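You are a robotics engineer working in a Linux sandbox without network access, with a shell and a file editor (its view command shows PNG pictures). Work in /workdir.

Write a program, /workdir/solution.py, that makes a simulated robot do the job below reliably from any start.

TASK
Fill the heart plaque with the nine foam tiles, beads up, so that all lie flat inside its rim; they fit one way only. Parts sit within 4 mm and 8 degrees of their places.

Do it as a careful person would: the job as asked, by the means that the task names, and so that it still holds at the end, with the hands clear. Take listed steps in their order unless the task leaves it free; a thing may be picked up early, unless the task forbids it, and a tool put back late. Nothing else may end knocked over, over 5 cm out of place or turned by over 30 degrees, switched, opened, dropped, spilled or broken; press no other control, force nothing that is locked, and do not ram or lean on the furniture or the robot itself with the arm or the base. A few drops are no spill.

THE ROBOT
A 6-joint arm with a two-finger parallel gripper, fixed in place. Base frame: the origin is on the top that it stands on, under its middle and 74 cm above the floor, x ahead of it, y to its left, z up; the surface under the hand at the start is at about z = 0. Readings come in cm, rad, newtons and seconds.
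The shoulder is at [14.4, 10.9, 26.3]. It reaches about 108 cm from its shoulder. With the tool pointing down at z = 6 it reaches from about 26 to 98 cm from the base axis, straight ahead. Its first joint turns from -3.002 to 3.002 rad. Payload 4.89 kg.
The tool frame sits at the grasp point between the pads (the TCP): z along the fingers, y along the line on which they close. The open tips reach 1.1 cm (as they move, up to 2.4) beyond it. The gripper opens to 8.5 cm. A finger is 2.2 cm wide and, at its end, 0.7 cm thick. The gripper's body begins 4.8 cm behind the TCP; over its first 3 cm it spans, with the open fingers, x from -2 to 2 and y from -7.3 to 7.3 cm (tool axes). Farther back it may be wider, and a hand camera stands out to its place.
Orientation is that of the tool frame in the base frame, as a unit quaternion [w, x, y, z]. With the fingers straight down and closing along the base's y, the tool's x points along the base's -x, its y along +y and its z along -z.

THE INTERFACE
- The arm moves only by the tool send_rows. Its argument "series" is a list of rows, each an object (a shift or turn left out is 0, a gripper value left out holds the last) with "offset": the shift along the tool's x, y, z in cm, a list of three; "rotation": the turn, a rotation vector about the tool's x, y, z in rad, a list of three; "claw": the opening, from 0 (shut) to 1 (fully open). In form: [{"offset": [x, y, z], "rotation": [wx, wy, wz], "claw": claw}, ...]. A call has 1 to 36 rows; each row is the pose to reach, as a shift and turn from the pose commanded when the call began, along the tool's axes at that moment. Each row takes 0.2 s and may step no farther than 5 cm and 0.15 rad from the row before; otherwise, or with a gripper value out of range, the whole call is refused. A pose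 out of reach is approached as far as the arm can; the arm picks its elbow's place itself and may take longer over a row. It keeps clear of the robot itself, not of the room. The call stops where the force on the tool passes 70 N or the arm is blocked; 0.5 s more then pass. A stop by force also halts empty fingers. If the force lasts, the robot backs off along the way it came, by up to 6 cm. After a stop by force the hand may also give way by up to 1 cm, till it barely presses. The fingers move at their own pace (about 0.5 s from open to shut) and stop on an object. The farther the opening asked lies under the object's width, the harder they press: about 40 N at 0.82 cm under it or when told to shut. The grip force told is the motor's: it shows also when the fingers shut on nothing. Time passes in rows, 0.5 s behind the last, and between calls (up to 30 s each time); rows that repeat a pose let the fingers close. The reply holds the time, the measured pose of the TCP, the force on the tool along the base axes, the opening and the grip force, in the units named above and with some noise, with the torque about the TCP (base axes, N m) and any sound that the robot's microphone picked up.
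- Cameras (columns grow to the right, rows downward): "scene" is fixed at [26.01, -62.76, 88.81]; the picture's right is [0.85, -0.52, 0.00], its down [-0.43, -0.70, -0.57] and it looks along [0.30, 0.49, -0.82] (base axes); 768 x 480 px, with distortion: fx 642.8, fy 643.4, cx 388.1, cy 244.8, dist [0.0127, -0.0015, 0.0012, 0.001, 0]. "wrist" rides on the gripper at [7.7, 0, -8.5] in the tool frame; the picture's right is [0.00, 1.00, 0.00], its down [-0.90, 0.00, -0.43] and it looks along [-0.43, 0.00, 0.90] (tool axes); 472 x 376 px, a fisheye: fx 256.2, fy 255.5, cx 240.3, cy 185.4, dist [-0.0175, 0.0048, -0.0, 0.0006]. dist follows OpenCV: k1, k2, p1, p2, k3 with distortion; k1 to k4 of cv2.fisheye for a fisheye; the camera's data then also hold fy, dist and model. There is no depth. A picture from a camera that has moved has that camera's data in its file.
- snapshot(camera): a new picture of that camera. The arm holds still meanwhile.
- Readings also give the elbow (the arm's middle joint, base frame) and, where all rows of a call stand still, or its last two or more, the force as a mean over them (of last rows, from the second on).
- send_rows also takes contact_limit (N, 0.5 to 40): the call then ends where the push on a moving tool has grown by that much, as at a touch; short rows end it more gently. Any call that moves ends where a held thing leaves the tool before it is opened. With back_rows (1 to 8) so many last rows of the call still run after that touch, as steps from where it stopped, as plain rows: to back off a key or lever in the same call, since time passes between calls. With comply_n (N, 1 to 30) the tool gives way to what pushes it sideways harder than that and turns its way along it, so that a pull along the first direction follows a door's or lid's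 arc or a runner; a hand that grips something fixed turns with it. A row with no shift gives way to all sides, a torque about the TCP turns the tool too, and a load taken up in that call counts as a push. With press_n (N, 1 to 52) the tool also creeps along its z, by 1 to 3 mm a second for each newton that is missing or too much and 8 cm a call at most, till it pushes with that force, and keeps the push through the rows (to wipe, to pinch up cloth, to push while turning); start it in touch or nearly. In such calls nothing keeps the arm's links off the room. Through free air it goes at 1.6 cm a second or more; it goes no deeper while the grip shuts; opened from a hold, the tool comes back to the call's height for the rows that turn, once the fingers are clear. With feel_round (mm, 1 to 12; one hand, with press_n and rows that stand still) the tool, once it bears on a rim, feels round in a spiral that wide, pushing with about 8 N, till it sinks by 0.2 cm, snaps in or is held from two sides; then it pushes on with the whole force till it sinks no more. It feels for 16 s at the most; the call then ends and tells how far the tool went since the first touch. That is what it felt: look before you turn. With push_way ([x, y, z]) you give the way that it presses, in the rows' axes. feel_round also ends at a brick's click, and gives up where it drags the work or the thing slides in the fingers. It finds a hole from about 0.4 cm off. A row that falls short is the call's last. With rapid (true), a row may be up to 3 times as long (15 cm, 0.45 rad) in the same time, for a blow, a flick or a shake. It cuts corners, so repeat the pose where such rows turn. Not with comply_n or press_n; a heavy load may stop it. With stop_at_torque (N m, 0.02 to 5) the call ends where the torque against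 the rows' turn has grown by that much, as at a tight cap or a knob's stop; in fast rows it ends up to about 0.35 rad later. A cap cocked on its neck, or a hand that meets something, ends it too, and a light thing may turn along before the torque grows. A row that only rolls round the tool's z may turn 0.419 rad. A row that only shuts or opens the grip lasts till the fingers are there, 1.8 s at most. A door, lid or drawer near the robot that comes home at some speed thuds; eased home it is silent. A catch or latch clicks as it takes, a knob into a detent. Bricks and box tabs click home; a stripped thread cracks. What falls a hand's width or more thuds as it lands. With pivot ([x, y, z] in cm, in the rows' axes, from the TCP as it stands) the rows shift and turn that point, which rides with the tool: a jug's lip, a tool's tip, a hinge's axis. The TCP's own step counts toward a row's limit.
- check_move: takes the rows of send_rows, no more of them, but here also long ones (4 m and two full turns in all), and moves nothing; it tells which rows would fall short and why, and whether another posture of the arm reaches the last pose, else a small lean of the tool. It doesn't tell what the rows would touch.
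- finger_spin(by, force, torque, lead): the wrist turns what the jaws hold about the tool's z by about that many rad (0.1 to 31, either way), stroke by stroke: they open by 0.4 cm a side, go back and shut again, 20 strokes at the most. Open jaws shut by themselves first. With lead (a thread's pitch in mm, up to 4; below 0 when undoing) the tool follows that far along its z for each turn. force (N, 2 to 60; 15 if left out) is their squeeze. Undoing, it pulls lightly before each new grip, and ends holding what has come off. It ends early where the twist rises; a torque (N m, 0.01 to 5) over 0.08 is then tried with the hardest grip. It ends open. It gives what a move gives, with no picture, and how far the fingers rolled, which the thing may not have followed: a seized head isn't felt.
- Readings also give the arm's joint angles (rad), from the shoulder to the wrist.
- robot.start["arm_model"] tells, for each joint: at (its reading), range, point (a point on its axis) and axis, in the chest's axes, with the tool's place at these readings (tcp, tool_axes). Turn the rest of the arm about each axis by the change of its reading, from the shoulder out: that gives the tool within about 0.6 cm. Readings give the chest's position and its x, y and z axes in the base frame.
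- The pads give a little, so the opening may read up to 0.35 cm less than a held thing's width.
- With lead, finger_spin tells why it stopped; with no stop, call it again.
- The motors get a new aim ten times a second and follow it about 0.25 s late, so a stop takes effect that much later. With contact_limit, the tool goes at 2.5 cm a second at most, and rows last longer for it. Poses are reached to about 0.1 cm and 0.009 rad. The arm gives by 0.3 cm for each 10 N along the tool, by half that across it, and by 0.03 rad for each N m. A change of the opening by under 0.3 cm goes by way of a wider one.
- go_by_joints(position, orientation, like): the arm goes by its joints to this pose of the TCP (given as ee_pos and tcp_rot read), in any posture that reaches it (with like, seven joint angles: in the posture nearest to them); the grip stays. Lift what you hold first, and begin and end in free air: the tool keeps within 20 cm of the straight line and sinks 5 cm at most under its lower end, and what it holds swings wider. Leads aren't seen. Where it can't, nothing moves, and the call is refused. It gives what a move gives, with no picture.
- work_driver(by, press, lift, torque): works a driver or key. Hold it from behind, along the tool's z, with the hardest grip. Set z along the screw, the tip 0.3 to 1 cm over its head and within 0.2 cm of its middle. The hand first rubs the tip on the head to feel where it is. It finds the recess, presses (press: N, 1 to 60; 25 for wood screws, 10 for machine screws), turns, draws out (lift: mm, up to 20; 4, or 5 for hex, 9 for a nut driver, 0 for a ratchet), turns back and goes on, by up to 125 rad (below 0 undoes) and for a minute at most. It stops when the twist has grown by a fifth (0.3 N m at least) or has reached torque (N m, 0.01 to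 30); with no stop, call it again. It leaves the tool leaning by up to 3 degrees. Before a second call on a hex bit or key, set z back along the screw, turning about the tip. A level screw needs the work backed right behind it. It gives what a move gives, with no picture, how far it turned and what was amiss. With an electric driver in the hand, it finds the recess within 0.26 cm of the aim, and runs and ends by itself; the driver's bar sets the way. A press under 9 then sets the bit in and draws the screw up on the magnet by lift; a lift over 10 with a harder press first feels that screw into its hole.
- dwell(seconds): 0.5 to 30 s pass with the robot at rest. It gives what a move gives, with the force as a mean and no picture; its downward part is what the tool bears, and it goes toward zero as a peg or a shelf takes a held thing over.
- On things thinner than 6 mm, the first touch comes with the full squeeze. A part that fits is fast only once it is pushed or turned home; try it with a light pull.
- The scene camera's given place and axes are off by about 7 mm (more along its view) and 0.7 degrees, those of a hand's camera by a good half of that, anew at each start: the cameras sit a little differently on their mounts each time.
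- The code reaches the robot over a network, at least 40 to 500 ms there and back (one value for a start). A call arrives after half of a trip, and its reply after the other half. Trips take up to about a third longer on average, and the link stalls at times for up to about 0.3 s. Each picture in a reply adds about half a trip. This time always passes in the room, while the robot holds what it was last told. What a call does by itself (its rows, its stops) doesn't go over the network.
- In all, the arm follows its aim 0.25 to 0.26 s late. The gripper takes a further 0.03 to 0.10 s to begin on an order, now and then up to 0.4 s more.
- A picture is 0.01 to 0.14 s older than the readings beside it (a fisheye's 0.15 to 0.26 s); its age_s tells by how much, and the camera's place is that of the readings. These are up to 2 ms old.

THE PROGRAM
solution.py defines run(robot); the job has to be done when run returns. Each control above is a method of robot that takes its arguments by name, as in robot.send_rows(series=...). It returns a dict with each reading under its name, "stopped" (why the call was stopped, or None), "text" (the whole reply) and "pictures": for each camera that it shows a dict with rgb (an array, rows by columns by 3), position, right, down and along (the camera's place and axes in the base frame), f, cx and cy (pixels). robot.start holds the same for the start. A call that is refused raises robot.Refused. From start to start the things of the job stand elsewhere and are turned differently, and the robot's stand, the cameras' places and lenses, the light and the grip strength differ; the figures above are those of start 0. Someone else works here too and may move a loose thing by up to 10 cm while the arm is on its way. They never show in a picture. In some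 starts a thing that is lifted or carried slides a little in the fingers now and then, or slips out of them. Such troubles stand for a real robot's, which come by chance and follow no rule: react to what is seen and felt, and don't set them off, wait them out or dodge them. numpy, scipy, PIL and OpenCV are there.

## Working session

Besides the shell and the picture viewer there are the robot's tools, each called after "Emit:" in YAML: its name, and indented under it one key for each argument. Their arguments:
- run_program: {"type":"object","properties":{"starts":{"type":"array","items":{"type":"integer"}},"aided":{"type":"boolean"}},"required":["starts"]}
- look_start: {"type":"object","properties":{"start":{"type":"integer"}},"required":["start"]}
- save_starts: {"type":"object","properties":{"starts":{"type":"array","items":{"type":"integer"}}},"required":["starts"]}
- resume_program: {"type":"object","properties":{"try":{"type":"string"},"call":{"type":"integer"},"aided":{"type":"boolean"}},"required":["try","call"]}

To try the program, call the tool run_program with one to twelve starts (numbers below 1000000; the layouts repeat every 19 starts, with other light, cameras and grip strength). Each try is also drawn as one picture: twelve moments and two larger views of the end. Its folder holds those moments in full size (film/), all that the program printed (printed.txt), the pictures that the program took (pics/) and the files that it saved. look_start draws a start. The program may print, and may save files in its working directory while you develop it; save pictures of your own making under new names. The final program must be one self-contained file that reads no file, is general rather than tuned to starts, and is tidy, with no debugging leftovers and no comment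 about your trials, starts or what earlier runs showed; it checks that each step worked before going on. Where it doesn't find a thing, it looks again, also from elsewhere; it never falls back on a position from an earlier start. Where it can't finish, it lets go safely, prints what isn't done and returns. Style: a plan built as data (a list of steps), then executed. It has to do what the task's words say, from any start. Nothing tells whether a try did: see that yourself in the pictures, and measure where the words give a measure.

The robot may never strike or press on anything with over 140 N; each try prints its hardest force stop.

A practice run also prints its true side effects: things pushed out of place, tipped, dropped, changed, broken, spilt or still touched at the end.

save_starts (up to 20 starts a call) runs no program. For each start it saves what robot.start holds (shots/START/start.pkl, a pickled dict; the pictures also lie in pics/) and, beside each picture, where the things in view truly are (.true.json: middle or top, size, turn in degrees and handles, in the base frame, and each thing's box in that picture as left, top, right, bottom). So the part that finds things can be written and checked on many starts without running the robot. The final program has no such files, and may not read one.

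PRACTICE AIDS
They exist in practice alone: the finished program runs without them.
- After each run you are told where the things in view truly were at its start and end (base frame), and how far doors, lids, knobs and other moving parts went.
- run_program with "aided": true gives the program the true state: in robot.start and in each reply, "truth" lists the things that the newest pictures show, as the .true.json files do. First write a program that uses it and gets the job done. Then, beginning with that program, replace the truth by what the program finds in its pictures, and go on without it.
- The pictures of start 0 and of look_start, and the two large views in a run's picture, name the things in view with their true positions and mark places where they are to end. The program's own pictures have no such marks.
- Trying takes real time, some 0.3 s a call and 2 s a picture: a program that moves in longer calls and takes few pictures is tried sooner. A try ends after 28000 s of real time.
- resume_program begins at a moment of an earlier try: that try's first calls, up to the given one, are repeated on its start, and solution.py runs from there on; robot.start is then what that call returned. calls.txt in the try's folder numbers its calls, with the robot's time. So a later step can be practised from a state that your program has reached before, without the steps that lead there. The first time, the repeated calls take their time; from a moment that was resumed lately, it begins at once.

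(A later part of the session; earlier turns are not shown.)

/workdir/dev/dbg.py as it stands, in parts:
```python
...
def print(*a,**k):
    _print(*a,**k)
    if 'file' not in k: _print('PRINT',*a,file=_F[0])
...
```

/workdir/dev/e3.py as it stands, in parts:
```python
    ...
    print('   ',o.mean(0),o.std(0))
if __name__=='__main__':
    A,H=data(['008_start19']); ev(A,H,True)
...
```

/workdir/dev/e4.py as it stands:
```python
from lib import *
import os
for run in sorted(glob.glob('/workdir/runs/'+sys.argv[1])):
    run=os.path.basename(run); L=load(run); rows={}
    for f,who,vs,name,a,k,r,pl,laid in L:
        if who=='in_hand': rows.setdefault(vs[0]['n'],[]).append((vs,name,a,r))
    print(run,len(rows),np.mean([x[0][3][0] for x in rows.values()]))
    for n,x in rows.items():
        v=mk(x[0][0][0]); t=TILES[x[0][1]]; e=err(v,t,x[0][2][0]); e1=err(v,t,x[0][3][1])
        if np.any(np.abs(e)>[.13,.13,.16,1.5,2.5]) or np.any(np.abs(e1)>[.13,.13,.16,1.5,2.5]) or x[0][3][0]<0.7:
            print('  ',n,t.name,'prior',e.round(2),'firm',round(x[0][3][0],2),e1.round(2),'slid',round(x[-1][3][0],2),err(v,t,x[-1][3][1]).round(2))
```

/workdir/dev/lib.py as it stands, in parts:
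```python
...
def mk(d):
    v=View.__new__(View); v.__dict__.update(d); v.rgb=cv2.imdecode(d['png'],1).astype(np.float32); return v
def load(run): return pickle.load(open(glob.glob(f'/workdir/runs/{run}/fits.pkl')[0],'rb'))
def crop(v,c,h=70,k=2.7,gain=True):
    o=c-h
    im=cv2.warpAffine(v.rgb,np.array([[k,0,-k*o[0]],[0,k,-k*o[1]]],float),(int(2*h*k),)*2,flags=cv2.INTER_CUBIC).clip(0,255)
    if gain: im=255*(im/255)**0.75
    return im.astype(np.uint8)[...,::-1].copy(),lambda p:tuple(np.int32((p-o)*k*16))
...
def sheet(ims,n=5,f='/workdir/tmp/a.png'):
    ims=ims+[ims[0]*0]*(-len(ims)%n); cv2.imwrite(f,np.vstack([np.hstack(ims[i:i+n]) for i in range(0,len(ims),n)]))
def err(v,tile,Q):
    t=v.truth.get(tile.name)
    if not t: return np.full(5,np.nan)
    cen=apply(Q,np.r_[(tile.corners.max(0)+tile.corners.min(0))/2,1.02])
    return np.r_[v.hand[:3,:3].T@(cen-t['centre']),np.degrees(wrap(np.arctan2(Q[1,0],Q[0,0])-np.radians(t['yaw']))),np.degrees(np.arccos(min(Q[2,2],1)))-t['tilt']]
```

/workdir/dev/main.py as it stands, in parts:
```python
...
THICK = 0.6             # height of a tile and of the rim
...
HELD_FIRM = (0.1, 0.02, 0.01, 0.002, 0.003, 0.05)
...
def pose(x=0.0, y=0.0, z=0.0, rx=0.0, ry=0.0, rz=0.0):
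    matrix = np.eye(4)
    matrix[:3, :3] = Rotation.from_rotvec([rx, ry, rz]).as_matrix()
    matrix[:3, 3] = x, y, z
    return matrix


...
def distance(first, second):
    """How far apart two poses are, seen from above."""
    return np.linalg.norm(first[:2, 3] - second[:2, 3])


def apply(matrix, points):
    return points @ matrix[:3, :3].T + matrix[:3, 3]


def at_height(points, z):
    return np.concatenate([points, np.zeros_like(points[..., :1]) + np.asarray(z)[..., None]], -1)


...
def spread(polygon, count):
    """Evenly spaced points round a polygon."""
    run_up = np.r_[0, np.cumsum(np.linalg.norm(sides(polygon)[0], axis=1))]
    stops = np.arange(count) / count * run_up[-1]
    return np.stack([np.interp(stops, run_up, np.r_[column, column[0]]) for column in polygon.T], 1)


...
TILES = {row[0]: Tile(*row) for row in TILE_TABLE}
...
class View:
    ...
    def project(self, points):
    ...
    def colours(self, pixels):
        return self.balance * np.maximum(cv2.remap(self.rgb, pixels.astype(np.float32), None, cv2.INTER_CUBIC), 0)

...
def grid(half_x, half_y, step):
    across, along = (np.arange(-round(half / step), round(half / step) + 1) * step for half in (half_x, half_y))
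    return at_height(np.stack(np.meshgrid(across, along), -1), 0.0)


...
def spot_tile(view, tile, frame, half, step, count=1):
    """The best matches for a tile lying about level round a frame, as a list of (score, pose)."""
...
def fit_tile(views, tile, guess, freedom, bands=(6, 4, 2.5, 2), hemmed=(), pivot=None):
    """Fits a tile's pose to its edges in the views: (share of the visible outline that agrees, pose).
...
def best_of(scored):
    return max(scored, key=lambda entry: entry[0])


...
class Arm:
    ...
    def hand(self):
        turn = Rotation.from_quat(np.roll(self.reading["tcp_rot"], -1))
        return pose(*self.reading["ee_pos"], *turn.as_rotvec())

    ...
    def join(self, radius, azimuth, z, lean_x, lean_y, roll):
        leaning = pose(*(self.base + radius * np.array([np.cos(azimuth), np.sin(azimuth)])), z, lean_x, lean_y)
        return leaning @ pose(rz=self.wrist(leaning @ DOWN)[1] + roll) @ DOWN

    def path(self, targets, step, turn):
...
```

```bash
cd /workdir; f(){ grep -m1 -B$3 "^triangulate_tile $2 .* in plaque" runs/$1/debug.txt | grep -v '^fit_rim\|snap\|spot_tile\| w 2.3' | cut -c1-135; echo; }; f 010_start11 yellow 30; f 010_start6 yellow 30; f 010_start18 pink 32; f 010_start7 purple 66 | grep -v '^  #.*[0-9]  $'
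```

```text
  #86 t122.4 n4  [ 0.01  -0.005 -3.87 ]  -> [35.4, 12.47, 8.16] F [-0.1, -0.9, 0.4] w 1.19 21.3  
  #87 t126.8 n19  [ -6.02  -30.676   0.249]  -> [58.26, -9.28, 7.76] F [0.1, -0.3, 0.3] w 1.19 20.8  
fit_tile yellow 0.93 in plaque [-0.188 -0.832  2.792  0.     0.003 -0.   ] | ERR [ 0.028 -0.041  0.031] yaw 0.1 truetilt 1
HELD [-0.098 -0.014  3.248] change [-0.009 -0.014 -0.002] [ 0.002  0.001 -0.003]
  #89 t129.2 n7 5 [ 0.381 -0.014  1.293]  -> [58.1, -8.93, 6.57] F [0.2, 0.7, -0.4] w 1.19 20.7  
fit_tile yellow 0.94 in plaque [-0.535 -0.645  1.603 -0.002  0.004 -0.003] | ERR [-0.029  0.015  0.043] yaw -0.0 truetilt 1
HELD [-0.093 -0.012  3.247] change [ 0.004  0.002 -0.001] [ 0.002 -0.001  0.003]
  #91 t131.0 n4 4 [0.004 0.094 0.403]  -> [58.15, -8.77, 6.09] F [0.1, -0.1, -0.2] w 1.19 20.4  
  #92 t132.4 n3 4 [-0.154  0.043  0.124]  -> [58.22, -8.92, 5.93] F [-0.4, -0.8, -0.5] w 1.19 21.1  
  #93 t133.5 n2 4 [-0.005 -0.027  0.113]  -> [58.24, -8.9, 5.84] F [0.1, 0.6, 0.0] w 1.19 21.0  
  #94 t134.6 n2  [-0.017 -0.033  0.016]  -> [58.19, -8.83, 5.82] F [-1.1, 0.4, 0.6] w 1.19 20.4  
  #95 t135.6 n2  [-0.066  0.003  0.002]  -> [58.17, -8.94, 5.81] F [0.3, -0.1, -0.3] w 1.19 20.8  
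  #96 t138.8 n15 4 [0.009 0.026 1.443]  -> [58.15, -8.91, 5.01] F [-0.1, -0.2, 0.3] w 1.19 21.3 stopped in row 13: the force on the too
  #97 t140.2 n9 5 [-0.002  0.928 -0.074]  -> [58.34, -8.96, 5.01] F [-0.6, 0.3, -0.1] w 1.19 20.4 stopped in row 3: the force on the to
  #98 t141.2 n27 3 [ 0.004 -0.018  2.61 ]  -> [58.35, -8.96, 5.01] F [0.2, -0.4, 0.7] w 1.19 20.8 stopped in row 2: the force on the to
fit_tile green 0.93 in plaque [-0.274  0.061  0.    -0.    -0.     0.004] | ERR [0.039 0.079 0.04 ] yaw 0.4 truetilt 0
triangulate_tile yellow 0.94 in plaque [-0.367 -0.513 -0.    -0.    -0.     0.005] | ERR [ 0.022 -0.009  0.04 ] yaw 0.4 truetilt 0

fit_tile yellow 0.97 in plaque [-0.284 -0.606  3.021  0.001 -0.     0.001] | ERR [ 0.055 -0.059  0.021] yaw 0.1 truetilt 0
HELD [-0.058 -0.013  3.038] change [ 0.005 -0.013 -0.001] [0.001 0.    0.001]
  #102 t168.0 n7 5 [-0.053 -0.014  1.521]  -> [58.41, -9.1, 6.13] F [-1.0, 0.2, 0.3] w 1.25 35.2  
fit_tile yellow 0.98 in plaque [-0.352 -0.471  1.412  0.003 -0.002 -0.   ] | ERR [ 0.001 -0.024  0.012] yaw 0.0 truetilt 0
HELD [-0.053 -0.011  3.038] change [ 0.005  0.002 -0.   ] [-0.    -0.     0.001]
  #104 t170.3 n3 4 [0.076 0.059 0.212]  -> [58.27, -9.18, 5.93] F [0.5, -0.3, -0.4] w 1.25 35.8  
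  #105 t171.8 n3 4 [ 0.035 -0.097  0.212]  -> [58.4, -9.17, 5.76] F [0.1, -0.4, -0.5] w 1.25 36.1  
  #106 t173.2 n2 4 [0.012 0.029 0.192]  -> [58.33, -9.23, 5.61] F [-0.8, -0.2, -0.3] w 1.25 35.8  
  #107 t174.5 n2  [-0.02  -0.037  0.029]  -> [58.42, -9.17, 5.6] F [-0.8, 0.4, 0.0] w 1.25 35.7  
  #108 t175.8 n2  [0.004 0.035 0.022]  -> [58.34, -9.23, 5.5] F [-0.7, -0.9, -0.7] w 1.25 35.7  
  #109 t177.2 n2  [-0.022 -0.03  -0.048]  -> [58.41, -9.3, 5.51] F [0.3, -0.2, -0.6] w 1.25 35.4  
  #110 t178.5 n2  [-0.081  0.005 -0.041]  -> [58.32, -9.19, 5.53] F [0.4, -0.3, 0.6] w 1.25 35.7  
  #111 t181.5 n15 4 [ 0.01  -0.046  1.412]  -> [58.43, -9.18, 4.81] F [-0.6, 0.1, 0.3] w 1.25 35.7 stopped in row 10: the force on the 
  #112 t183.2 n8 5 [ 0.082 -0.732 -0.078]  -> [58.59, -9.09, 4.83] F [0.3, 1.3, 0.1] w 1.25 35.5 stopped in row 3: the force on the too
  #113 t184.5 n25 3 [-0.005  0.01   2.43 ]  -> [58.59, -9.09, 4.82] F [0.2, -0.8, 0.3] w 1.25 35.6 stopped in row 2: the force on the t
  #114 t186.2 n3  [] 0.28 -> [58.58, -9.1, 4.82] F [-0.3, 0.1, -0.4] w 2.4 0.1  
  #115 t187.7 n3  [ 0.013  0.01  -2.   ]  -> [58.47, -9.09, 6.78] F [0.2, 0.2, -0.6] w 2.4 0.1  
  #117 t190.3 n6  [-5.955  3.386 -3.741]  -> [53.44, -4.1, 10.83] F [1.0, 0.7, 0.9] w 2.4 0.0  
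  #120 t193.6 n5  [ 0.104 -7.294  0.355]  -> [60.91, -2.26, 10.37] F [0.0, -0.6, 0.1] w 2.4 0.1  
  #123 t196.7 n5  [ 4.918  3.898 -0.112]  -> [58.5, -7.88, 10.41] F [-0.1, 1.2, -0.3] w 2.4 0.1  
fit_tile green 0.96 in plaque [-0.03   0.087 -0.    -0.     0.    -0.005] | ERR [-0.004 -0.006  0.   ] yaw -0.3 truetilt 0
triangulate_tile yellow 0.95 in plaque [-0.276 -0.331 -0.    -0.     0.     0.003] | ERR [-0.016  0.031  0.   ] yaw 0.1 truetilt 0

roomiest_entry [-0.44 -0.24  0.    0.    0.    0.  ]
  #116 t181.8 n5  [-0.017  0.045 -4.67 ]  -> [40.08, 55.17, 7.73] F [0.1, -0.3, 0.9] w 1.16 21.7  
  #117 t185.6 n15  [ 16.771 -23.71   -0.222]  -> [54.13, 29.93, 7.69] F [-0.5, -0.7, 0.3] w 1.16 21.4  
fit_tile pink 0.94 in plaque [-0.381 -0.011  3.02  -0.006 -0.003 -0.004] | ERR [-0.011 -0.062  0.042] yaw 0.4 truetilt 0
HELD [ 0.02  -0.024  2.97 ] change [-0.013 -0.024 -0.001] [0.001 0.001 0.01 ]
  #119 t188.3 n7 5 [0.221 0.099 1.521]  -> [54.15, 29.55, 6.29] F [-0.8, 0.6, -0.9] w 1.16 21.9  
fit_tile pink 0.96 in plaque [-0.359 -0.388  1.621  0.001  0.002 -0.005] | ERR [ 0.008 -0.03   0.04 ] yaw 0.3 truetilt 0
HELD [ 0.022 -0.032  2.969] change [ 0.002 -0.008 -0.001] [-0.001  0.     0.001]
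  #121 t190.5 n4 4 [-0.165  0.041  0.422]  -> [54.13, 29.68, 5.98] F [-0.1, 0.3, 0.1] w 1.16 21.9  
  #122 t192.0 n3 4 [-0.035  0.056  0.312]  -> [54.05, 29.61, 5.59] F [-0.1, 0.9, 0.1] w 1.16 21.9  
  #123 t193.2 n2 4 [-0.083 -0.037  0.071]  -> [54.04, 29.81, 5.49] F [0.2, 0.1, 0.1] w 1.16 21.2  
  #124 t194.4 n2  [ 0.079  0.005 -0.02 ]  -> [54.08, 29.74, 5.61] F [-1.2, -0.1, 0.1] w 1.16 22.2  
  #125 t195.6 n2  [0.024 0.018 0.064]  -> [54.02, 29.68, 5.53] F [0.7, 0.9, 0.9] w 1.16 21.8  
  #126 t198.5 n15 4 [-0.001 -0.056  1.461]  -> [54.0, 29.7, 4.75] F [0.5, 0.1, 0.0] w 1.16 22.4 stopped in row 10: the force on the too
  #127 t199.8 n8 5 [-0.151 -0.753 -0.083]  -> [54.09, 29.75, 4.76] F [-0.1, -1.3, 2.8] w 1.16 22.2 stopped in row 3: the force on the t
  #128 t201.1 n24 3 [ 0.01  -0.026  2.36 ]  -> [54.09, 29.75, 4.77] F [0.0, -0.3, 0.2] w 1.16 22.5 stopped in row 2: the force on the t
  #129 t202.6 n3  [] 0.28 -> [54.09, 29.75, 4.76] F [-1.0, 0.1, -0.1] w 2.41 0.1  
  #130 t204.0 n3  [-0.009  0.022 -2.   ]  -> [54.03, 29.69, 6.8] F [0.3, -0.1, 0.1] w 2.41 0.1  
  #132 t206.4 n6  [-6.048  3.483 -3.636]  -> [49.17, 34.6, 10.59] F [-0.5, 0.3, -0.1] w 2.41 0.1  
  #135 t209.2 n5  [-0.035 -6.952  0.068]  -> [55.99, 36.46, 10.26] F [-1.1, 0.5, -0.4] w 2.41 0.1  
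  #138 t211.9 n5  [ 4.936  3.652 -0.248]  -> [53.81, 30.64, 10.44] F [-0.6, 0.1, 0.3] w 2.41 0.0  
fit_tile green 0.95 in plaque [ 0.038  0.107 -0.    -0.    -0.     0.009] | ERR [ 0.015 -0.022  0.02 ] yaw 0.1 truetilt 0
fit_tile yellow 0.94 in plaque [ 0.07   0.075 -0.    -0.    -0.     0.014] | ERR [0.052 0.035 0.02 ] yaw 0.4 truetilt 0
triangulate_tile pink 0.92 in plaque [-0.411 -0.151  0.    -0.    -0.     0.003] | ERR [0.054 0.007 0.02 ] yaw -0.3 truetilt 0

fit_tile purple 0.98 at [38.977 11.705  0.808] tilt 1.0 | ERR [0.011 0.029 0.029] yaw 0.2 truetilt 0
roomiest_entry [ 0.04 -0.06  0.    0.    0.    0.  ]
fit_tile purple 0.91 in plaque [ 0.154 -0.274  3.008  0.001 -0.004 -0.007] | ERR [ 0.048 -0.179  0.288] yaw 0.4 truetilt 1
fit_tile purple 0.96 in plaque [ 0.124 -0.122  2.745  0.004 -0.002 -0.007] | ERR [ 0.019 -0.031  0.025] yaw 0.4 truetilt 1
fit_tile purple 0.96 in plaque [ 0.123 -0.118  2.738  0.004 -0.002 -0.007] | ERR [ 0.018 -0.027  0.019] yaw 0.4 truetilt 1
fit_tile purple 0.96 in plaque [ 0.122 -0.113  2.732  0.01   0.    -0.006] | ERR [ 0.02  -0.028  0.012] yaw 0.5 truetilt 1
HELD [0.163 0.023 3.142] change [0.192 0.023 0.012] [0.001 0.002 0.005]
fit_tile purple 0.93 in plaque [ 0.085 -0.108  1.509 -0.002 -0.004 -0.001] | ERR [-0.02  -0.202  0.29 ] yaw -0.2 truetilt 1
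HELD [0.153 0.026 3.15 ] change [-0.01   0.003  0.009] [0.001 0.002 0.001]
  #301 t378.3 n15 4 [0.003 0.022 1.439]  -> [50.29, 26.08, 5.19] F [-0.3, -0.1, 0.9] w 1.18 32.4 stopped in row 9: the force on the too
fit_tile purple 0.94 in plaque [ 0.026 -0.064  1.47  -0.    -0.     0.006] | ERR [ 0.032 -0.159  0.25 ] yaw 0.2 truetilt 0
fit_tile purple 0.97 in plaque [-0.001  0.057  1.265  0.002  0.001  0.007] | ERR [ 0.006 -0.04   0.045] yaw 0.2 truetilt 0
fit_tile purple 0.97 in plaque [-0.003  0.061  1.258  0.002  0.001  0.007] | ERR [ 0.005 -0.036  0.038] yaw 0.2 truetilt 0
fit_tile purple 0.97 in plaque [ 0.001  0.057  1.268  0.004 -0.002  0.007] | ERR [ 0.005 -0.042  0.048] yaw 0.2 truetilt 0
HELD [0.151 0.023 3.159] change [-0.002 -0.003  0.009] [0.001 0.002 0.   ]
  #307 t386.3 n15 4 [-0.002  0.032  1.44 ]  -> [50.17, 26.13, 5.18] F [-0.2, 0.1, 1.1] w 1.18 32.0 stopped in row 9: the force on the t
fit_tile purple 0.94 in plaque [ 0.066 -0.077  1.452 -0.001 -0.001 -0.003] | ERR [ 0.053 -0.145  0.332] yaw -0.3 truetilt 0
fit_tile purple 0.97 in plaque [ 0.041  0.043  1.248  0.001 -0.    -0.002] | ERR [ 0.03  -0.027  0.128] yaw -0.3 truetilt 0
fit_tile purple 0.97 in plaque [ 0.041  0.046  1.242  0.001 -0.    -0.002] | ERR [ 0.03  -0.024  0.122] yaw -0.3 truetilt 0
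fit_tile purple 0.97 in plaque [ 0.043  0.046  1.248  0.005 -0.002 -0.003] | ERR [ 0.03  -0.029  0.128] yaw -0.3 truetilt 0
HELD [0.146 0.029 3.167] change [-0.005  0.005  0.008] [0.001 0.001 0.001]
  #313 t394.0 n16 4 [-0.     0.004  1.512]  -> [50.21, 26.12, 5.2] F [-0.6, -0.2, 0.1] w 1.18 31.9 stopped in row 7: the force on the t
PRINT purple: the tile does not sink to the plaque's floor
  #314 t395.1 n29 3 [0.023 0.011 2.8  ]  -> [50.21, 26.12, 5.2] F [-0.3, 0.5, 0.1] w 1.18 31.6 stopped in row 2: the force on the tool 
fit_tile green 0.98 in plaque [ 0.075  0.042  0.    -0.    -0.    -0.009] | ERR [-0.001  0.059 -0.02 ] yaw 0.3 truetilt 0
fit_tile yellow 0.90 in plaque [ 0.124  0.035  0.    -0.    -0.    -0.008] | ERR [-0.057  0.022 -0.02 ] yaw 0.3 truetilt 0
fit_tile pink 0.96 in plaque [ 0.163  0.063  0.    -0.    -0.     0.002] | ERR [-0.008  0.053 -0.02 ] yaw -0.1 truetilt 0
fit_tile blue 0.93 in plaque [-0.005  0.093 -0.    -0.    -0.    -0.01 ] | ERR [-0.039 -0.008 -0.02 ] yaw -0.8 truetilt 0
fit_tile red 0.94 in plaque [-0.061  0.054 -0.    -0.    -0.    -0.005] | ERR [-0.057 -0.041 -0.02 ] yaw -0.5 truetilt 0
fit_tile orange 0.83 in plaque [-0.106  0.116 -0.    -0.    -0.    -0.01 ] | ERR [-0.014 -0.042 -0.02 ] yaw 0.2 truetilt 0
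triangulate_tile purple 0.85 in plaque [-0.043  0.16  -0.    -0.    -0.     0.011] | ERR [-0.033  0.066 -0.02 ] yaw 0.4 truetilt 0
```

```bash
cd /workdir/dev && python3 e4.py '010*' | grep prior | awk '{print}' | cut -c1-150; grep -B8 "triangulate_tile white 0.93 at" ../runs/010_start10/debug.txt | grep -v '^  #' | cut -c1-150;  grep  "spot_tile ('white\|triangulate_tile white" ../runs/010_start4/debug.txt | cut -c1-150
cat > e10.py <<'E'
from lib import *
import os
t=TILES['white']; ims=[]
for run in sorted(glob.glob('/workdir/runs/'+sys.argv[1])):
    run=os.path.basename(run); L=load(run)
    S=[(vs,a) for f,who,vs,name,a,k,r,pl,laid in L if f=='spot_tile' and name=='white'][:2]
    true=[r[1] for f,who,vs,name,a,k,r,pl,laid in L if f=='triangulate_tile' and name=='white' and r[0]>0.8][0]
    o=[]
    for vs,a in S:
        v=mk(vs[0]); I=np.linalg.inv(a[0])
        ims.append(crop(v,v.project(true[:3,3]),h=30,k=2.5,gain=False)[0])
        o.append(' '.join(f"{s:.2f}{'*' if distance(p,true)<3.5 else ''}({(I@p)[0,3]:.0f},{(I@p)[1,3]:.0f})" for s,p in [e for e in spot_tile(v,t,*a[:3],12) if not(abs((I@e[1])[0,3])>23 and (I@e[1])[1,3]>17)][:3]))
    print(run,' | '.join(o))
sheet(ims,10)
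E
python3 e10.py '0[01][09]_*'
```

```text
   251 orange prior [-0.01 -0.02 -0.74 -0.31  0.2 ] firm 0.52 [ 0.1   0.07 -0.73 -1.19  0.23] slid 0.93 [ 0.05 -0.01 -0.15 -0.07  0.44]
   37 green prior [-0.06  0.02 -0.3  -0.08  0.17] firm 0.9 [ 0.13  0.02 -0.29 -0.22  0.07] slid 0.96 [-0.02  0.01 -0.05  0.09  0.82]
   39 green prior [ 0.15 -0.05 -0.29  0.25  0.07] firm 0.9 [ 0.1  -0.03 -0.29  0.28  0.08] slid 0.9 [ 0.1  -0.03 -0.29  0.28  0.08]
   46 green prior [ 0.14  0.   -0.29  0.17  0.07] firm 0.92 [ 0.15 -0.   -0.29  0.43  0.1 ] slid 0.93 [ 0.13  0.   -0.26  0.2   0.63]
   54 green prior [ 0.13  0.   -0.33  0.32  0.15] firm 0.86 [ 0.14  0.01 -0.32  0.21  0.15] slid 0.91 [ 0.06 -0.   -0.16  0.38  1.15]
   162 pink prior [ 0.05 -0.04 -0.54 -0.08  0.36] firm 0.7 [ 0.23 -0.11 -0.54  0.45  0.34] slid 0.95 [ 0.   -0.08 -0.01  0.68  0.79]
   262 orange prior [-0.04 -0.02 -0.46 -0.47  0.29] firm 0.54 [ 0.12 -0.04 -0.46 -1.07  0.27] slid 0.96 [ 0.01  0.   -0.03 -0.69  0.97]
   300 purple prior [ 0.03 -0.05 -0.26  0.47  0.12] firm 0.96 [ 0.14 -0.03 -0.25  0.31  0.05] slid 0.96 [ 0.14 -0.03 -0.25  0.31  0.05]
   302 purple prior [ 0.15  0.01 -0.19 -0.21  0.09] firm 0.96 [ 0.15  0.02 -0.18 -0.08  0.11] slid 0.96 [ 0.15  0.02 -0.18 -0.08  0.11]
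   309 purple prior [ 0.09  0.01 -0.21 -0.08  0.11] firm 0.98 [ 0.08  0.   -0.2  -0.07  0.15] slid 0.99 [ 0.01 -0.   -0.08 -0.1   0.22]
   75 yellow prior [-0.08 -0.05  0.11  7.18  0.3 ] firm 0.92 [-0.13 -0.01  0.1   0.32  0.31] slid 0.92 [-0.13 -0.01  0.1   0.32  0.31]
   191 blue prior [-0.02 -0.01 -0.01 -7.98 -0.82] firm 0.81 [-0.01  0.01 -0.01  0.18 -0.8 ] slid 0.81 [-0.01  0.01 -0.01  0.18 -0.8 ]
   418 white prior [ -0.02   0.11   0.08 -10.92   0.36] firm 0.4 [-0.05  0.08  0.08 -8.4   0.32] slid 0.87 [ 0.04  0.05 -0.07  0.11  1.93]
   37 green prior [-0.01  0.06 -0.69 -0.22  0.13] firm 0.63 [ 0.24  0.08 -0.69 -0.02  0.15] slid 0.93 [-0.04  0.05 -0.02  0.12  1.09]
   96 yellow prior [-0.01 -0.07  0.12 12.83  0.24] firm 0.39 [-0.1  -0.06  0.12 10.    0.26] slid 0.96 [-0.04 -0.05  0.   -0.45  0.41]
   294 purple prior [-0.01 -0.03 -0.3   0.69 -0.8 ] firm 0.91 [ 0.18 -0.   -0.29  0.4  -0.79] slid 0.96 [ 0.03 -0.01 -0.01  0.46 -0.42]
   296 purple prior [ 0.2   0.06 -0.3  -0.19 -0.85] firm 0.93 [ 0.19  0.07 -0.29 -0.24 -0.75] slid 0.93 [ 0.19  0.07 -0.29 -0.24 -0.75]
   303 purple prior [ 0.16  0.01 -0.26  0.17  0.09] firm 0.94 [ 0.16  0.01 -0.25  0.16  0.02] slid 0.97 [ 0.04  0.01 -0.05  0.19  0.26]
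   309 purple prior [ 0.16 -0.02 -0.34 -0.26  0.02] firm 0.94 [ 0.15 -0.02 -0.33 -0.33  0.11] slid 0.97 [ 0.04 -0.02 -0.13 -0.32  0.33]
   195 blue prior [ 0.01  0.05  0.1  -6.38  0.21] firm 0.89 [-0.09  0.06  0.09  0.37  0.18] slid 0.89 [-0.09  0.06  0.09  0.37  0.18]
   339 purple prior [-0.01 -0.05 -0.24  0.29 -0.81] firm 0.9 [ 0.11 -0.06 -0.24  0.75 -0.78] slid 0.91 [ 0.08 -0.07 -0.18  0.83 -0.49]
   341 purple prior [ 0.09 -0.01 -0.18  0.28  0.34] firm 0.94 [ 0.08 -0.01 -0.18  0.17  0.36] slid 0.94 [ 0.08 -0.01 -0.18  0.17  0.36]
triangulate_tile white 0.55 at [83.712 48.249  1.968] tilt 27.5 | ERR [19.818 34.455  1.516] yaw 167.6 truetilt 26
spot_tile ('white', [(0.77, [64.1, 14.3]), (0.43, [62.9, 11.2]), (0.4, [70.0, 13.1])])
triangulate_tile white 0.93 at [64.023 14.333  0.778] tilt 26.8 | ERR [-0.    -0.017  0.042] yaw 0.2 truetilt 26
spot_tile ('white', [(0.7, [-20.9, 45.2]), (0.64, [26.7, 27.4]), (0.61, [6.7, 4.4]), (0.6, [23.5, 23.6])])
spot_tile ('white', [(0.69, [9.8, 68.5]), (0.48, [-8.3, 51.8]), (0.46, [-1.4, 57.3]), (0.43, [18.2, 83.1])])
spot_tile ('white', [(0.56, [-19.2, 42.0]), (0.53, [-13.4, 48.0]), (0.39, [-26.6, 37.1])])
triangulate_tile white 0.47 at [-19.661  42.048   1.562] tilt 27.5 | ERR [-29.961 -26.876   0.746] yaw 41.1 truetilt 16
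spot_tile ('white', [(0.83, [9.8, 68.6]), (0.56, [7.4, 73.3]), (0.51, [12.7, 73.7])])
triangulate_tile white 0.95 at [ 9.843 68.503  0.858] tilt 16.2 | ERR [0.005 0.021 0.085] yaw 0.6 truetilt 16
spot_tile ('white', [(0.91, [21.6, 51.1]), (0.45, [33.1, 46.3]), (0.34, [24.8, 37.7])])
triangulate_tile white 0.97 in plaque [ 0.111 -0.007 -0.     0.    -0.     0.003] | ERR [ 0.017 -0.032  0.01 ] yaw -0.2 truetilt 0
triangulate_tile white 0.95 in plaque [ 0.105 -0.024 -0.     0.    -0.     0.003] | ERR [ 0.031 -0.02   0.01 ] yaw -0.2 truetilt 0
009_start1 0.81*(12,21) 0.62(-28,-28) 0.61(-37,-28) | 0.72*(13,22) 0.44(12,17) 0.43(15,19)
009_start13 0.89*(29,2) 0.64(-37,-18) 0.64(-23,-19) | 0.42(2,-17) 0.41(14,17) 0.38(-12,17)
009_start15 0.81*(16,-17) 0.71(-42,-31) 0.70(-30,-30) | 0.87*(15,-16) 0.49(6,-18) 0.39(10,17)
009_start16 0.91*(-2,-16) 0.64(-46,-26) 0.63(-36,-20) | 0.88*(-1,-15) 0.44(-4,17) 0.42(6,-17)
009_start2 0.92*(36,-6) 0.67(-23,15) 0.64(-35,-20) | 0.50(16,-17) 0.50(10,-18) 0.50(-0,-15)
009_start3 0.80*(29,-15) 0.63(-46,-25) 0.60(-34,-18) | 0.89*(27,-14) 0.60(9,-17) 0.45(9,17)
009_start5 0.64*(8,-16) 0.63(-41,-14) 0.59(-36,-19) | 0.81*(9,-17) 0.46(21,18) 0.43(4,-17)
009_start8 0.84*(15,-16) 0.71(-25,-24) 0.68(-21,-18) | 0.53*(16,-17) 0.45(11,-17) 0.37(21,-4)
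010_start10 0.66(-40,-9) 0.65(-38,-23) 0.61(22,14) | 0.54*(14,-16) 0.43(7,-17) 0.39(-17,17)
010_start11 0.89*(-8,-14) 0.71(-39,-28) 0.67(-21,-19) | 0.41(-1,18) 0.38(-12,17) 0.38(6,-17)
010_start12 0.87*(5,-15) 0.60(-36,-20) 0.58(-44,-31) | 0.87*(4,-15) 0.56(-5,17) 0.41(8,-17)
010_start14 0.79*(26,-7) 0.66(28,15) 0.62(-43,-5) | 0.50(-14,17) 0.49(14,17) 0.46(-5,17)
010_start17 0.89*(32,-9) 0.73(-33,-17) 0.61(-30,-17) | 0.92*(30,-11) 0.53(19,-17) 0.53(24,-17)
010_start18 0.91*(23,-2) 0.61(-39,-19) 0.61(-27,16) | 0.56(6,-17) 0.47*(23,-2) 0.40(9,17)
010_start4 0.64(-12,-25) 0.61(-42,-28) 0.60(-17,-26) | 0.69*(5,16) 0.48(-20,17) 0.46(-11,16)
010_start6 0.79*(9,-23) 0.63(-34,16) 0.62(-32,-20) | 0.73*(10,-22) 0.46(8,-17) 0.43(-18,17)
010_start7 0.92*(11,-15) 0.57(34,17) 0.56(-35,16) | 0.80*(12,-15) 0.47(6,17) 0.43(20,24)
010_start9 0.93*(35,-5) 0.64(-32,-20) 0.63(1,-20) | 0.47(2,-18) 0.46(-6,17) 0.44(19,19)
```

View /workdir/tmp/a.png

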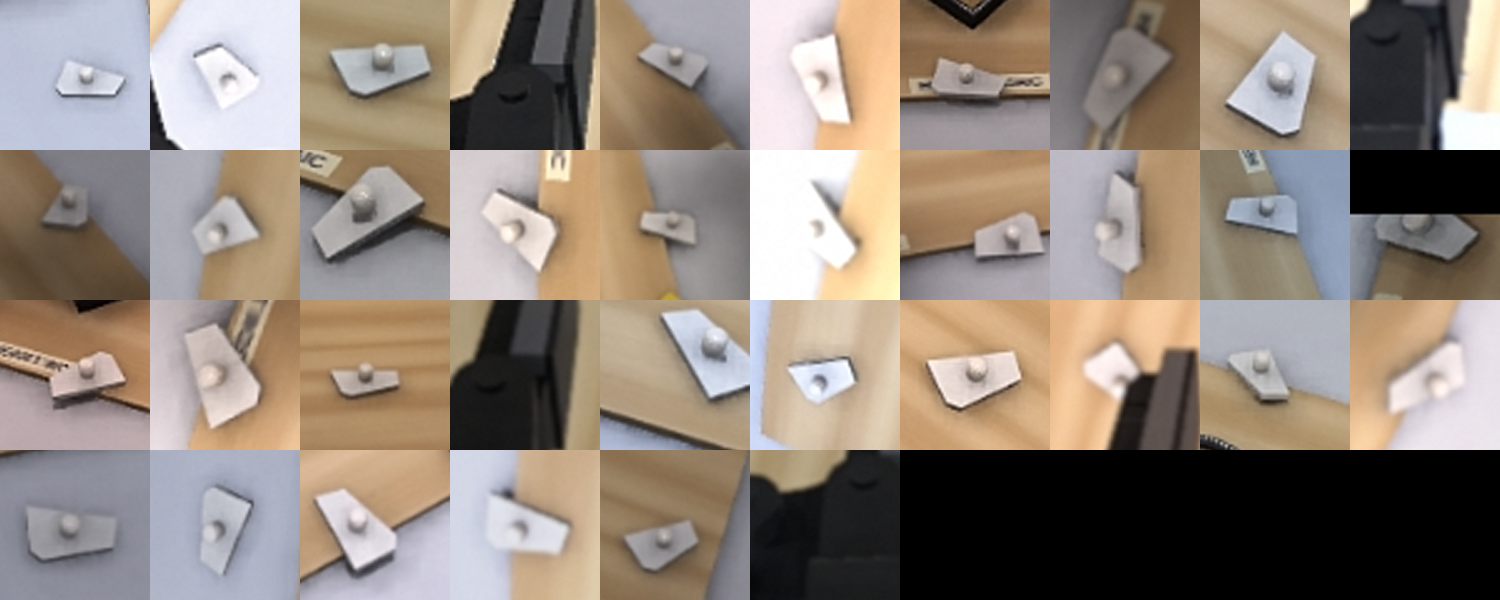

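```bash
cd /workdir/dev && cat > e11.py <<'E'
from lib import *
import os
t=TILES['white']; R=[]
for run in sorted(glob.glob('/workdir/runs/'+sys.argv[1])):
    run=os.path.basename(run); L=load(run)
    S=[(vs,a) for f,who,vs,name,a,k,r,pl,laid in L if f=='spot_tile' and name=='white' and a[1][0]>20]
    true=[r[1] for f,who,vs,name,a,k,r,pl,laid in L if f=='triangulate_tile' and name=='white' and r[0]>0.8][0]
    for vs,a in S:
        v=mk(vs[0]); I=np.linalg.inv(a[0])
        for rank,(s,p) in enumerate([e for e in spot_tile(v,t,*a[:3],24) if not(abs((I@e[1])[0,3])>23 and (I@e[1])[1,3]>17)]):
            sh,Q=fit_tile([v],t,p,(1,1,.01,.2,.2,.3),(4,3,2),('rim',*TILES))
            ring=lambda r:at_height(spread(t.corners,40)*r,THICK)[None]
            lum=lambda P:np.log(v.colours(v.project(apply(Q,P))).mean(-1)+5)
            core=lum(grid(.8,.8,.1)+[0,0,1.0]); face=lum(ring(.72))
            R.append((distance(p,true)<3.5,rank,s,sh,np.ptp(np.percentile(core,[5,95])),np.ptp(np.percentile(face,[25,75])),v.fisheye))
R=np.array(R); np.save('/workdir/tmp/R.npy',R)
print(R[R[:,0]==1][:,1:].round(2)); F=R[R[:,0]==0]; print(len(F)); print(np.percentile(F[:,2:6],[1,10,50,90,99,100],axis=0))
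E
python3 e11.py '0[01][09]_*'
```

```text
[[ 0.    0.81  0.98  0.61  0.04  0.  ]
 [ 0.    0.72  0.98  0.51  0.02  1.  ]
 [ 0.    0.89  0.95  0.77  0.06  0.  ]
 [ 0.    0.81  0.98  0.73  0.13  0.  ]
 [ 0.    0.87  0.99  0.49  0.01  1.  ]
 [ 0.    0.91  0.94  0.69  0.06  0.  ]
 [ 0.    0.88  0.99  0.45  0.09  1.  ]
 [ 0.    0.92  1.    0.71  0.05  0.  ]
 [ 0.    0.8   0.98  0.56  0.06  0.  ]
 [ 0.    0.89  1.    0.62  0.06  1.  ]
 [ 0.    0.64  1.    0.9   0.05  0.  ]
 [ 0.    0.81  0.96  0.61  0.04  1.  ]
 [ 0.    0.84  0.99  0.52  0.1   0.  ]
 [ 0.    0.53  0.69  0.34  0.    1.  ]
 [ 3.    0.61  0.67  0.73  0.07  0.  ]
 [ 0.    0.54  0.81  0.45  0.05  1.  ]
 [ 9.    0.36  0.63  0.21  0.11  1.  ]
 [ 4.    0.61  0.66  0.72  0.07  0.  ]
 [ 0.    0.47  0.9   0.48  0.19  1.  ]
 [ 2.    0.63  0.69  0.49  0.11  0.  ]
 [ 2.    0.44  0.86  0.51  0.06  1.  ]
 [ 3.    0.43  0.43  0.08  0.05  1.  ]
 [ 1.    0.62  0.66  0.72  0.08  0.  ]
 [ 0.    0.8   0.92  0.34  0.05  1.  ]
 [ 3.    0.62  0.67  0.62  0.1   0.  ]
 [ 0.    0.89  1.    0.73  0.06  0.  ]
 [16.    0.24  0.99  3.38  3.25  1.  ]
 [ 0.    0.87  0.95  0.8   0.04  0.  ]
 [ 0.    0.87  0.99  0.5   0.11  1.  ]
 [ 0.    0.79  0.98  0.8   0.05  0.  ]
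 [ 0.    0.89  0.99  0.79  0.04  0.  ]
 [ 0.    0.92  1.    0.68  0.03  1.  ]
 [ 0.    0.91  0.99  0.73  0.05  0.  ]
 [ 1.    0.47  0.99  1.88  1.76  1.  ]
 [ 3.    0.6   0.97  0.53  0.05  0.  ]
 [ 0.    0.69  0.95  0.39  0.05  1.  ]
 [ 0.    0.79  0.94  0.59  0.04  0.  ]
 [ 0.    0.73  0.97  0.6   0.04  1.  ]
 [ 0.    0.92  0.99  0.59  0.03  0.  ]
 [ 0.    0.8   0.97  0.46  0.01  1.  ]
 [ 0.    0.93  0.99  0.63  0.03  0.  ]]
902
[[0.113 0.12  0.006 0.006]
 [0.174 0.286 0.017 0.018]
 [0.388 0.514 0.067 0.075]
 [0.575 0.698 0.44  0.246]
 [0.679 0.818 1.142 0.636]
 [0.831 0.859 1.907 1.476]]
```

```bash
cd /workdir/dev && cat > e12.py <<'E'
from lib import *
import os,types
from multiprocessing import Pool
def one(run):
    O=[]
    run=os.path.basename(run); L=load(run); seen=set(); held=None
    for f,who,vs,name,a,k,r,pl,laid in L:
        if who=='pick_up': held=None; cnt=0
        if who=='in_hand' and vs[0]['n'] not in seen:
            seen.add(vs[0]['n']); v=mk(vs[0]); cnt+=1; t=TILES[name]
            if held is None: held=np.linalg.inv(v.hand)@a[0]
            if cnt>2: continue
            P=v.hand@held; pads=v.hand@pose(z=2); row=[np.r_[list(TILES).index(name),err(v,t,P)]]
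            s,Q=fit_tile([v],t,P,HELD_FIRM,(4,2.5,2),pivot=pads); row.append(np.r_[s,err(v,t,Q)])
            for fr in ((0.02,0.02,0.4,0.002,0.003,0.2),(0.01,0.01,0.4,0.002,0.003,0.2),(0.4,0.03,0.4,0.002,0.003,0.2),(0.005,0.005,0.4,0.002,0.003,0.2)):
                s,Q=best_of(fit_tile([v],t,v.hand@pose(z=sag)@held,fr,(10,6,4,2.5,2),pivot=pads) for sag in (0,0.5)); row.append(np.r_[s,err(v,t,Q)])
            O.append(row)
    return O
if __name__=='__main__':
    O=np.array(sum(Pool(4).map(one,sorted(glob.glob('/workdir/runs/'+sys.argv[1]))),[]))
    slid=(O[:,0,3]<-0.2)|(np.abs(O[:,0,4])>4)
    for m in (~slid,slid):
        print(m.sum())
        for k in range(O.shape[1]): print(k,np.nanmean(O[m,k,:5],0),np.nanstd(O[m,k,1:5],0),np.nanmax(np.abs(O[m,k,1:5]),0),O[m,k,0].min().round(2))
E
python3 e12.py '010*'
```

```text
164
0 [ 3.951  0.002 -0.003 -0.025  0.073] [0.035 0.029 0.051 0.358] [0.099 0.068 0.2   1.17 ] 0.0
1 [ 0.931  0.004  0.002 -0.026  0.061] [0.039 0.033 0.05  0.455] [0.152 0.085 0.19  1.25 ] 0.78
2 [ 0.934  0.007  0.002 -0.032  0.063] [0.034 0.033 0.045 0.459] [0.09  0.083 0.145 1.353] 0.81
3 [ 0.932  0.003  0.001 -0.027  0.059] [0.034 0.032 0.042 0.461] [0.095 0.079 0.136 1.354] 0.8
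4 [ 0.935  0.016  0.002 -0.046  0.064] [0.05  0.034 0.077 0.459] [0.168 0.084 0.34  1.376] 0.81
5 [ 0.925  0.002 -0.    -0.024  0.043] [0.035 0.03  0.042 0.472] [0.098 0.07  0.135 1.302] 0.81
23
0 [ 3.478 -0.013  0.004 -0.229 -0.413] [0.031 0.048 0.292 6.254] [ 0.08   0.112  0.738 13.716] 0.0
1 [ 0.709  0.058  0.01  -0.228  0.163] [0.115 0.053 0.288 3.702] [ 0.235  0.105  0.733 10.   ] 0.39
2 [ 0.913 -0.     0.006 -0.037 -0.05 ] [0.027 0.038 0.053 0.795] [0.071 0.062 0.155 3.439] 0.48
3 [ 0.907 -0.011  0.008 -0.019 -0.066] [0.03  0.038 0.066 0.838] [0.083 0.06  0.219 3.68 ] 0.41
4 [ 0.918  0.036  0.005 -0.089 -0.04 ] [0.058 0.038 0.078 0.709] [0.21  0.066 0.282 2.962] 0.58
5 [ 0.902 -0.014  0.008 -0.013 -0.077] [0.03  0.038 0.064 0.857] [0.087 0.063 0.214 3.787] 0.4
```

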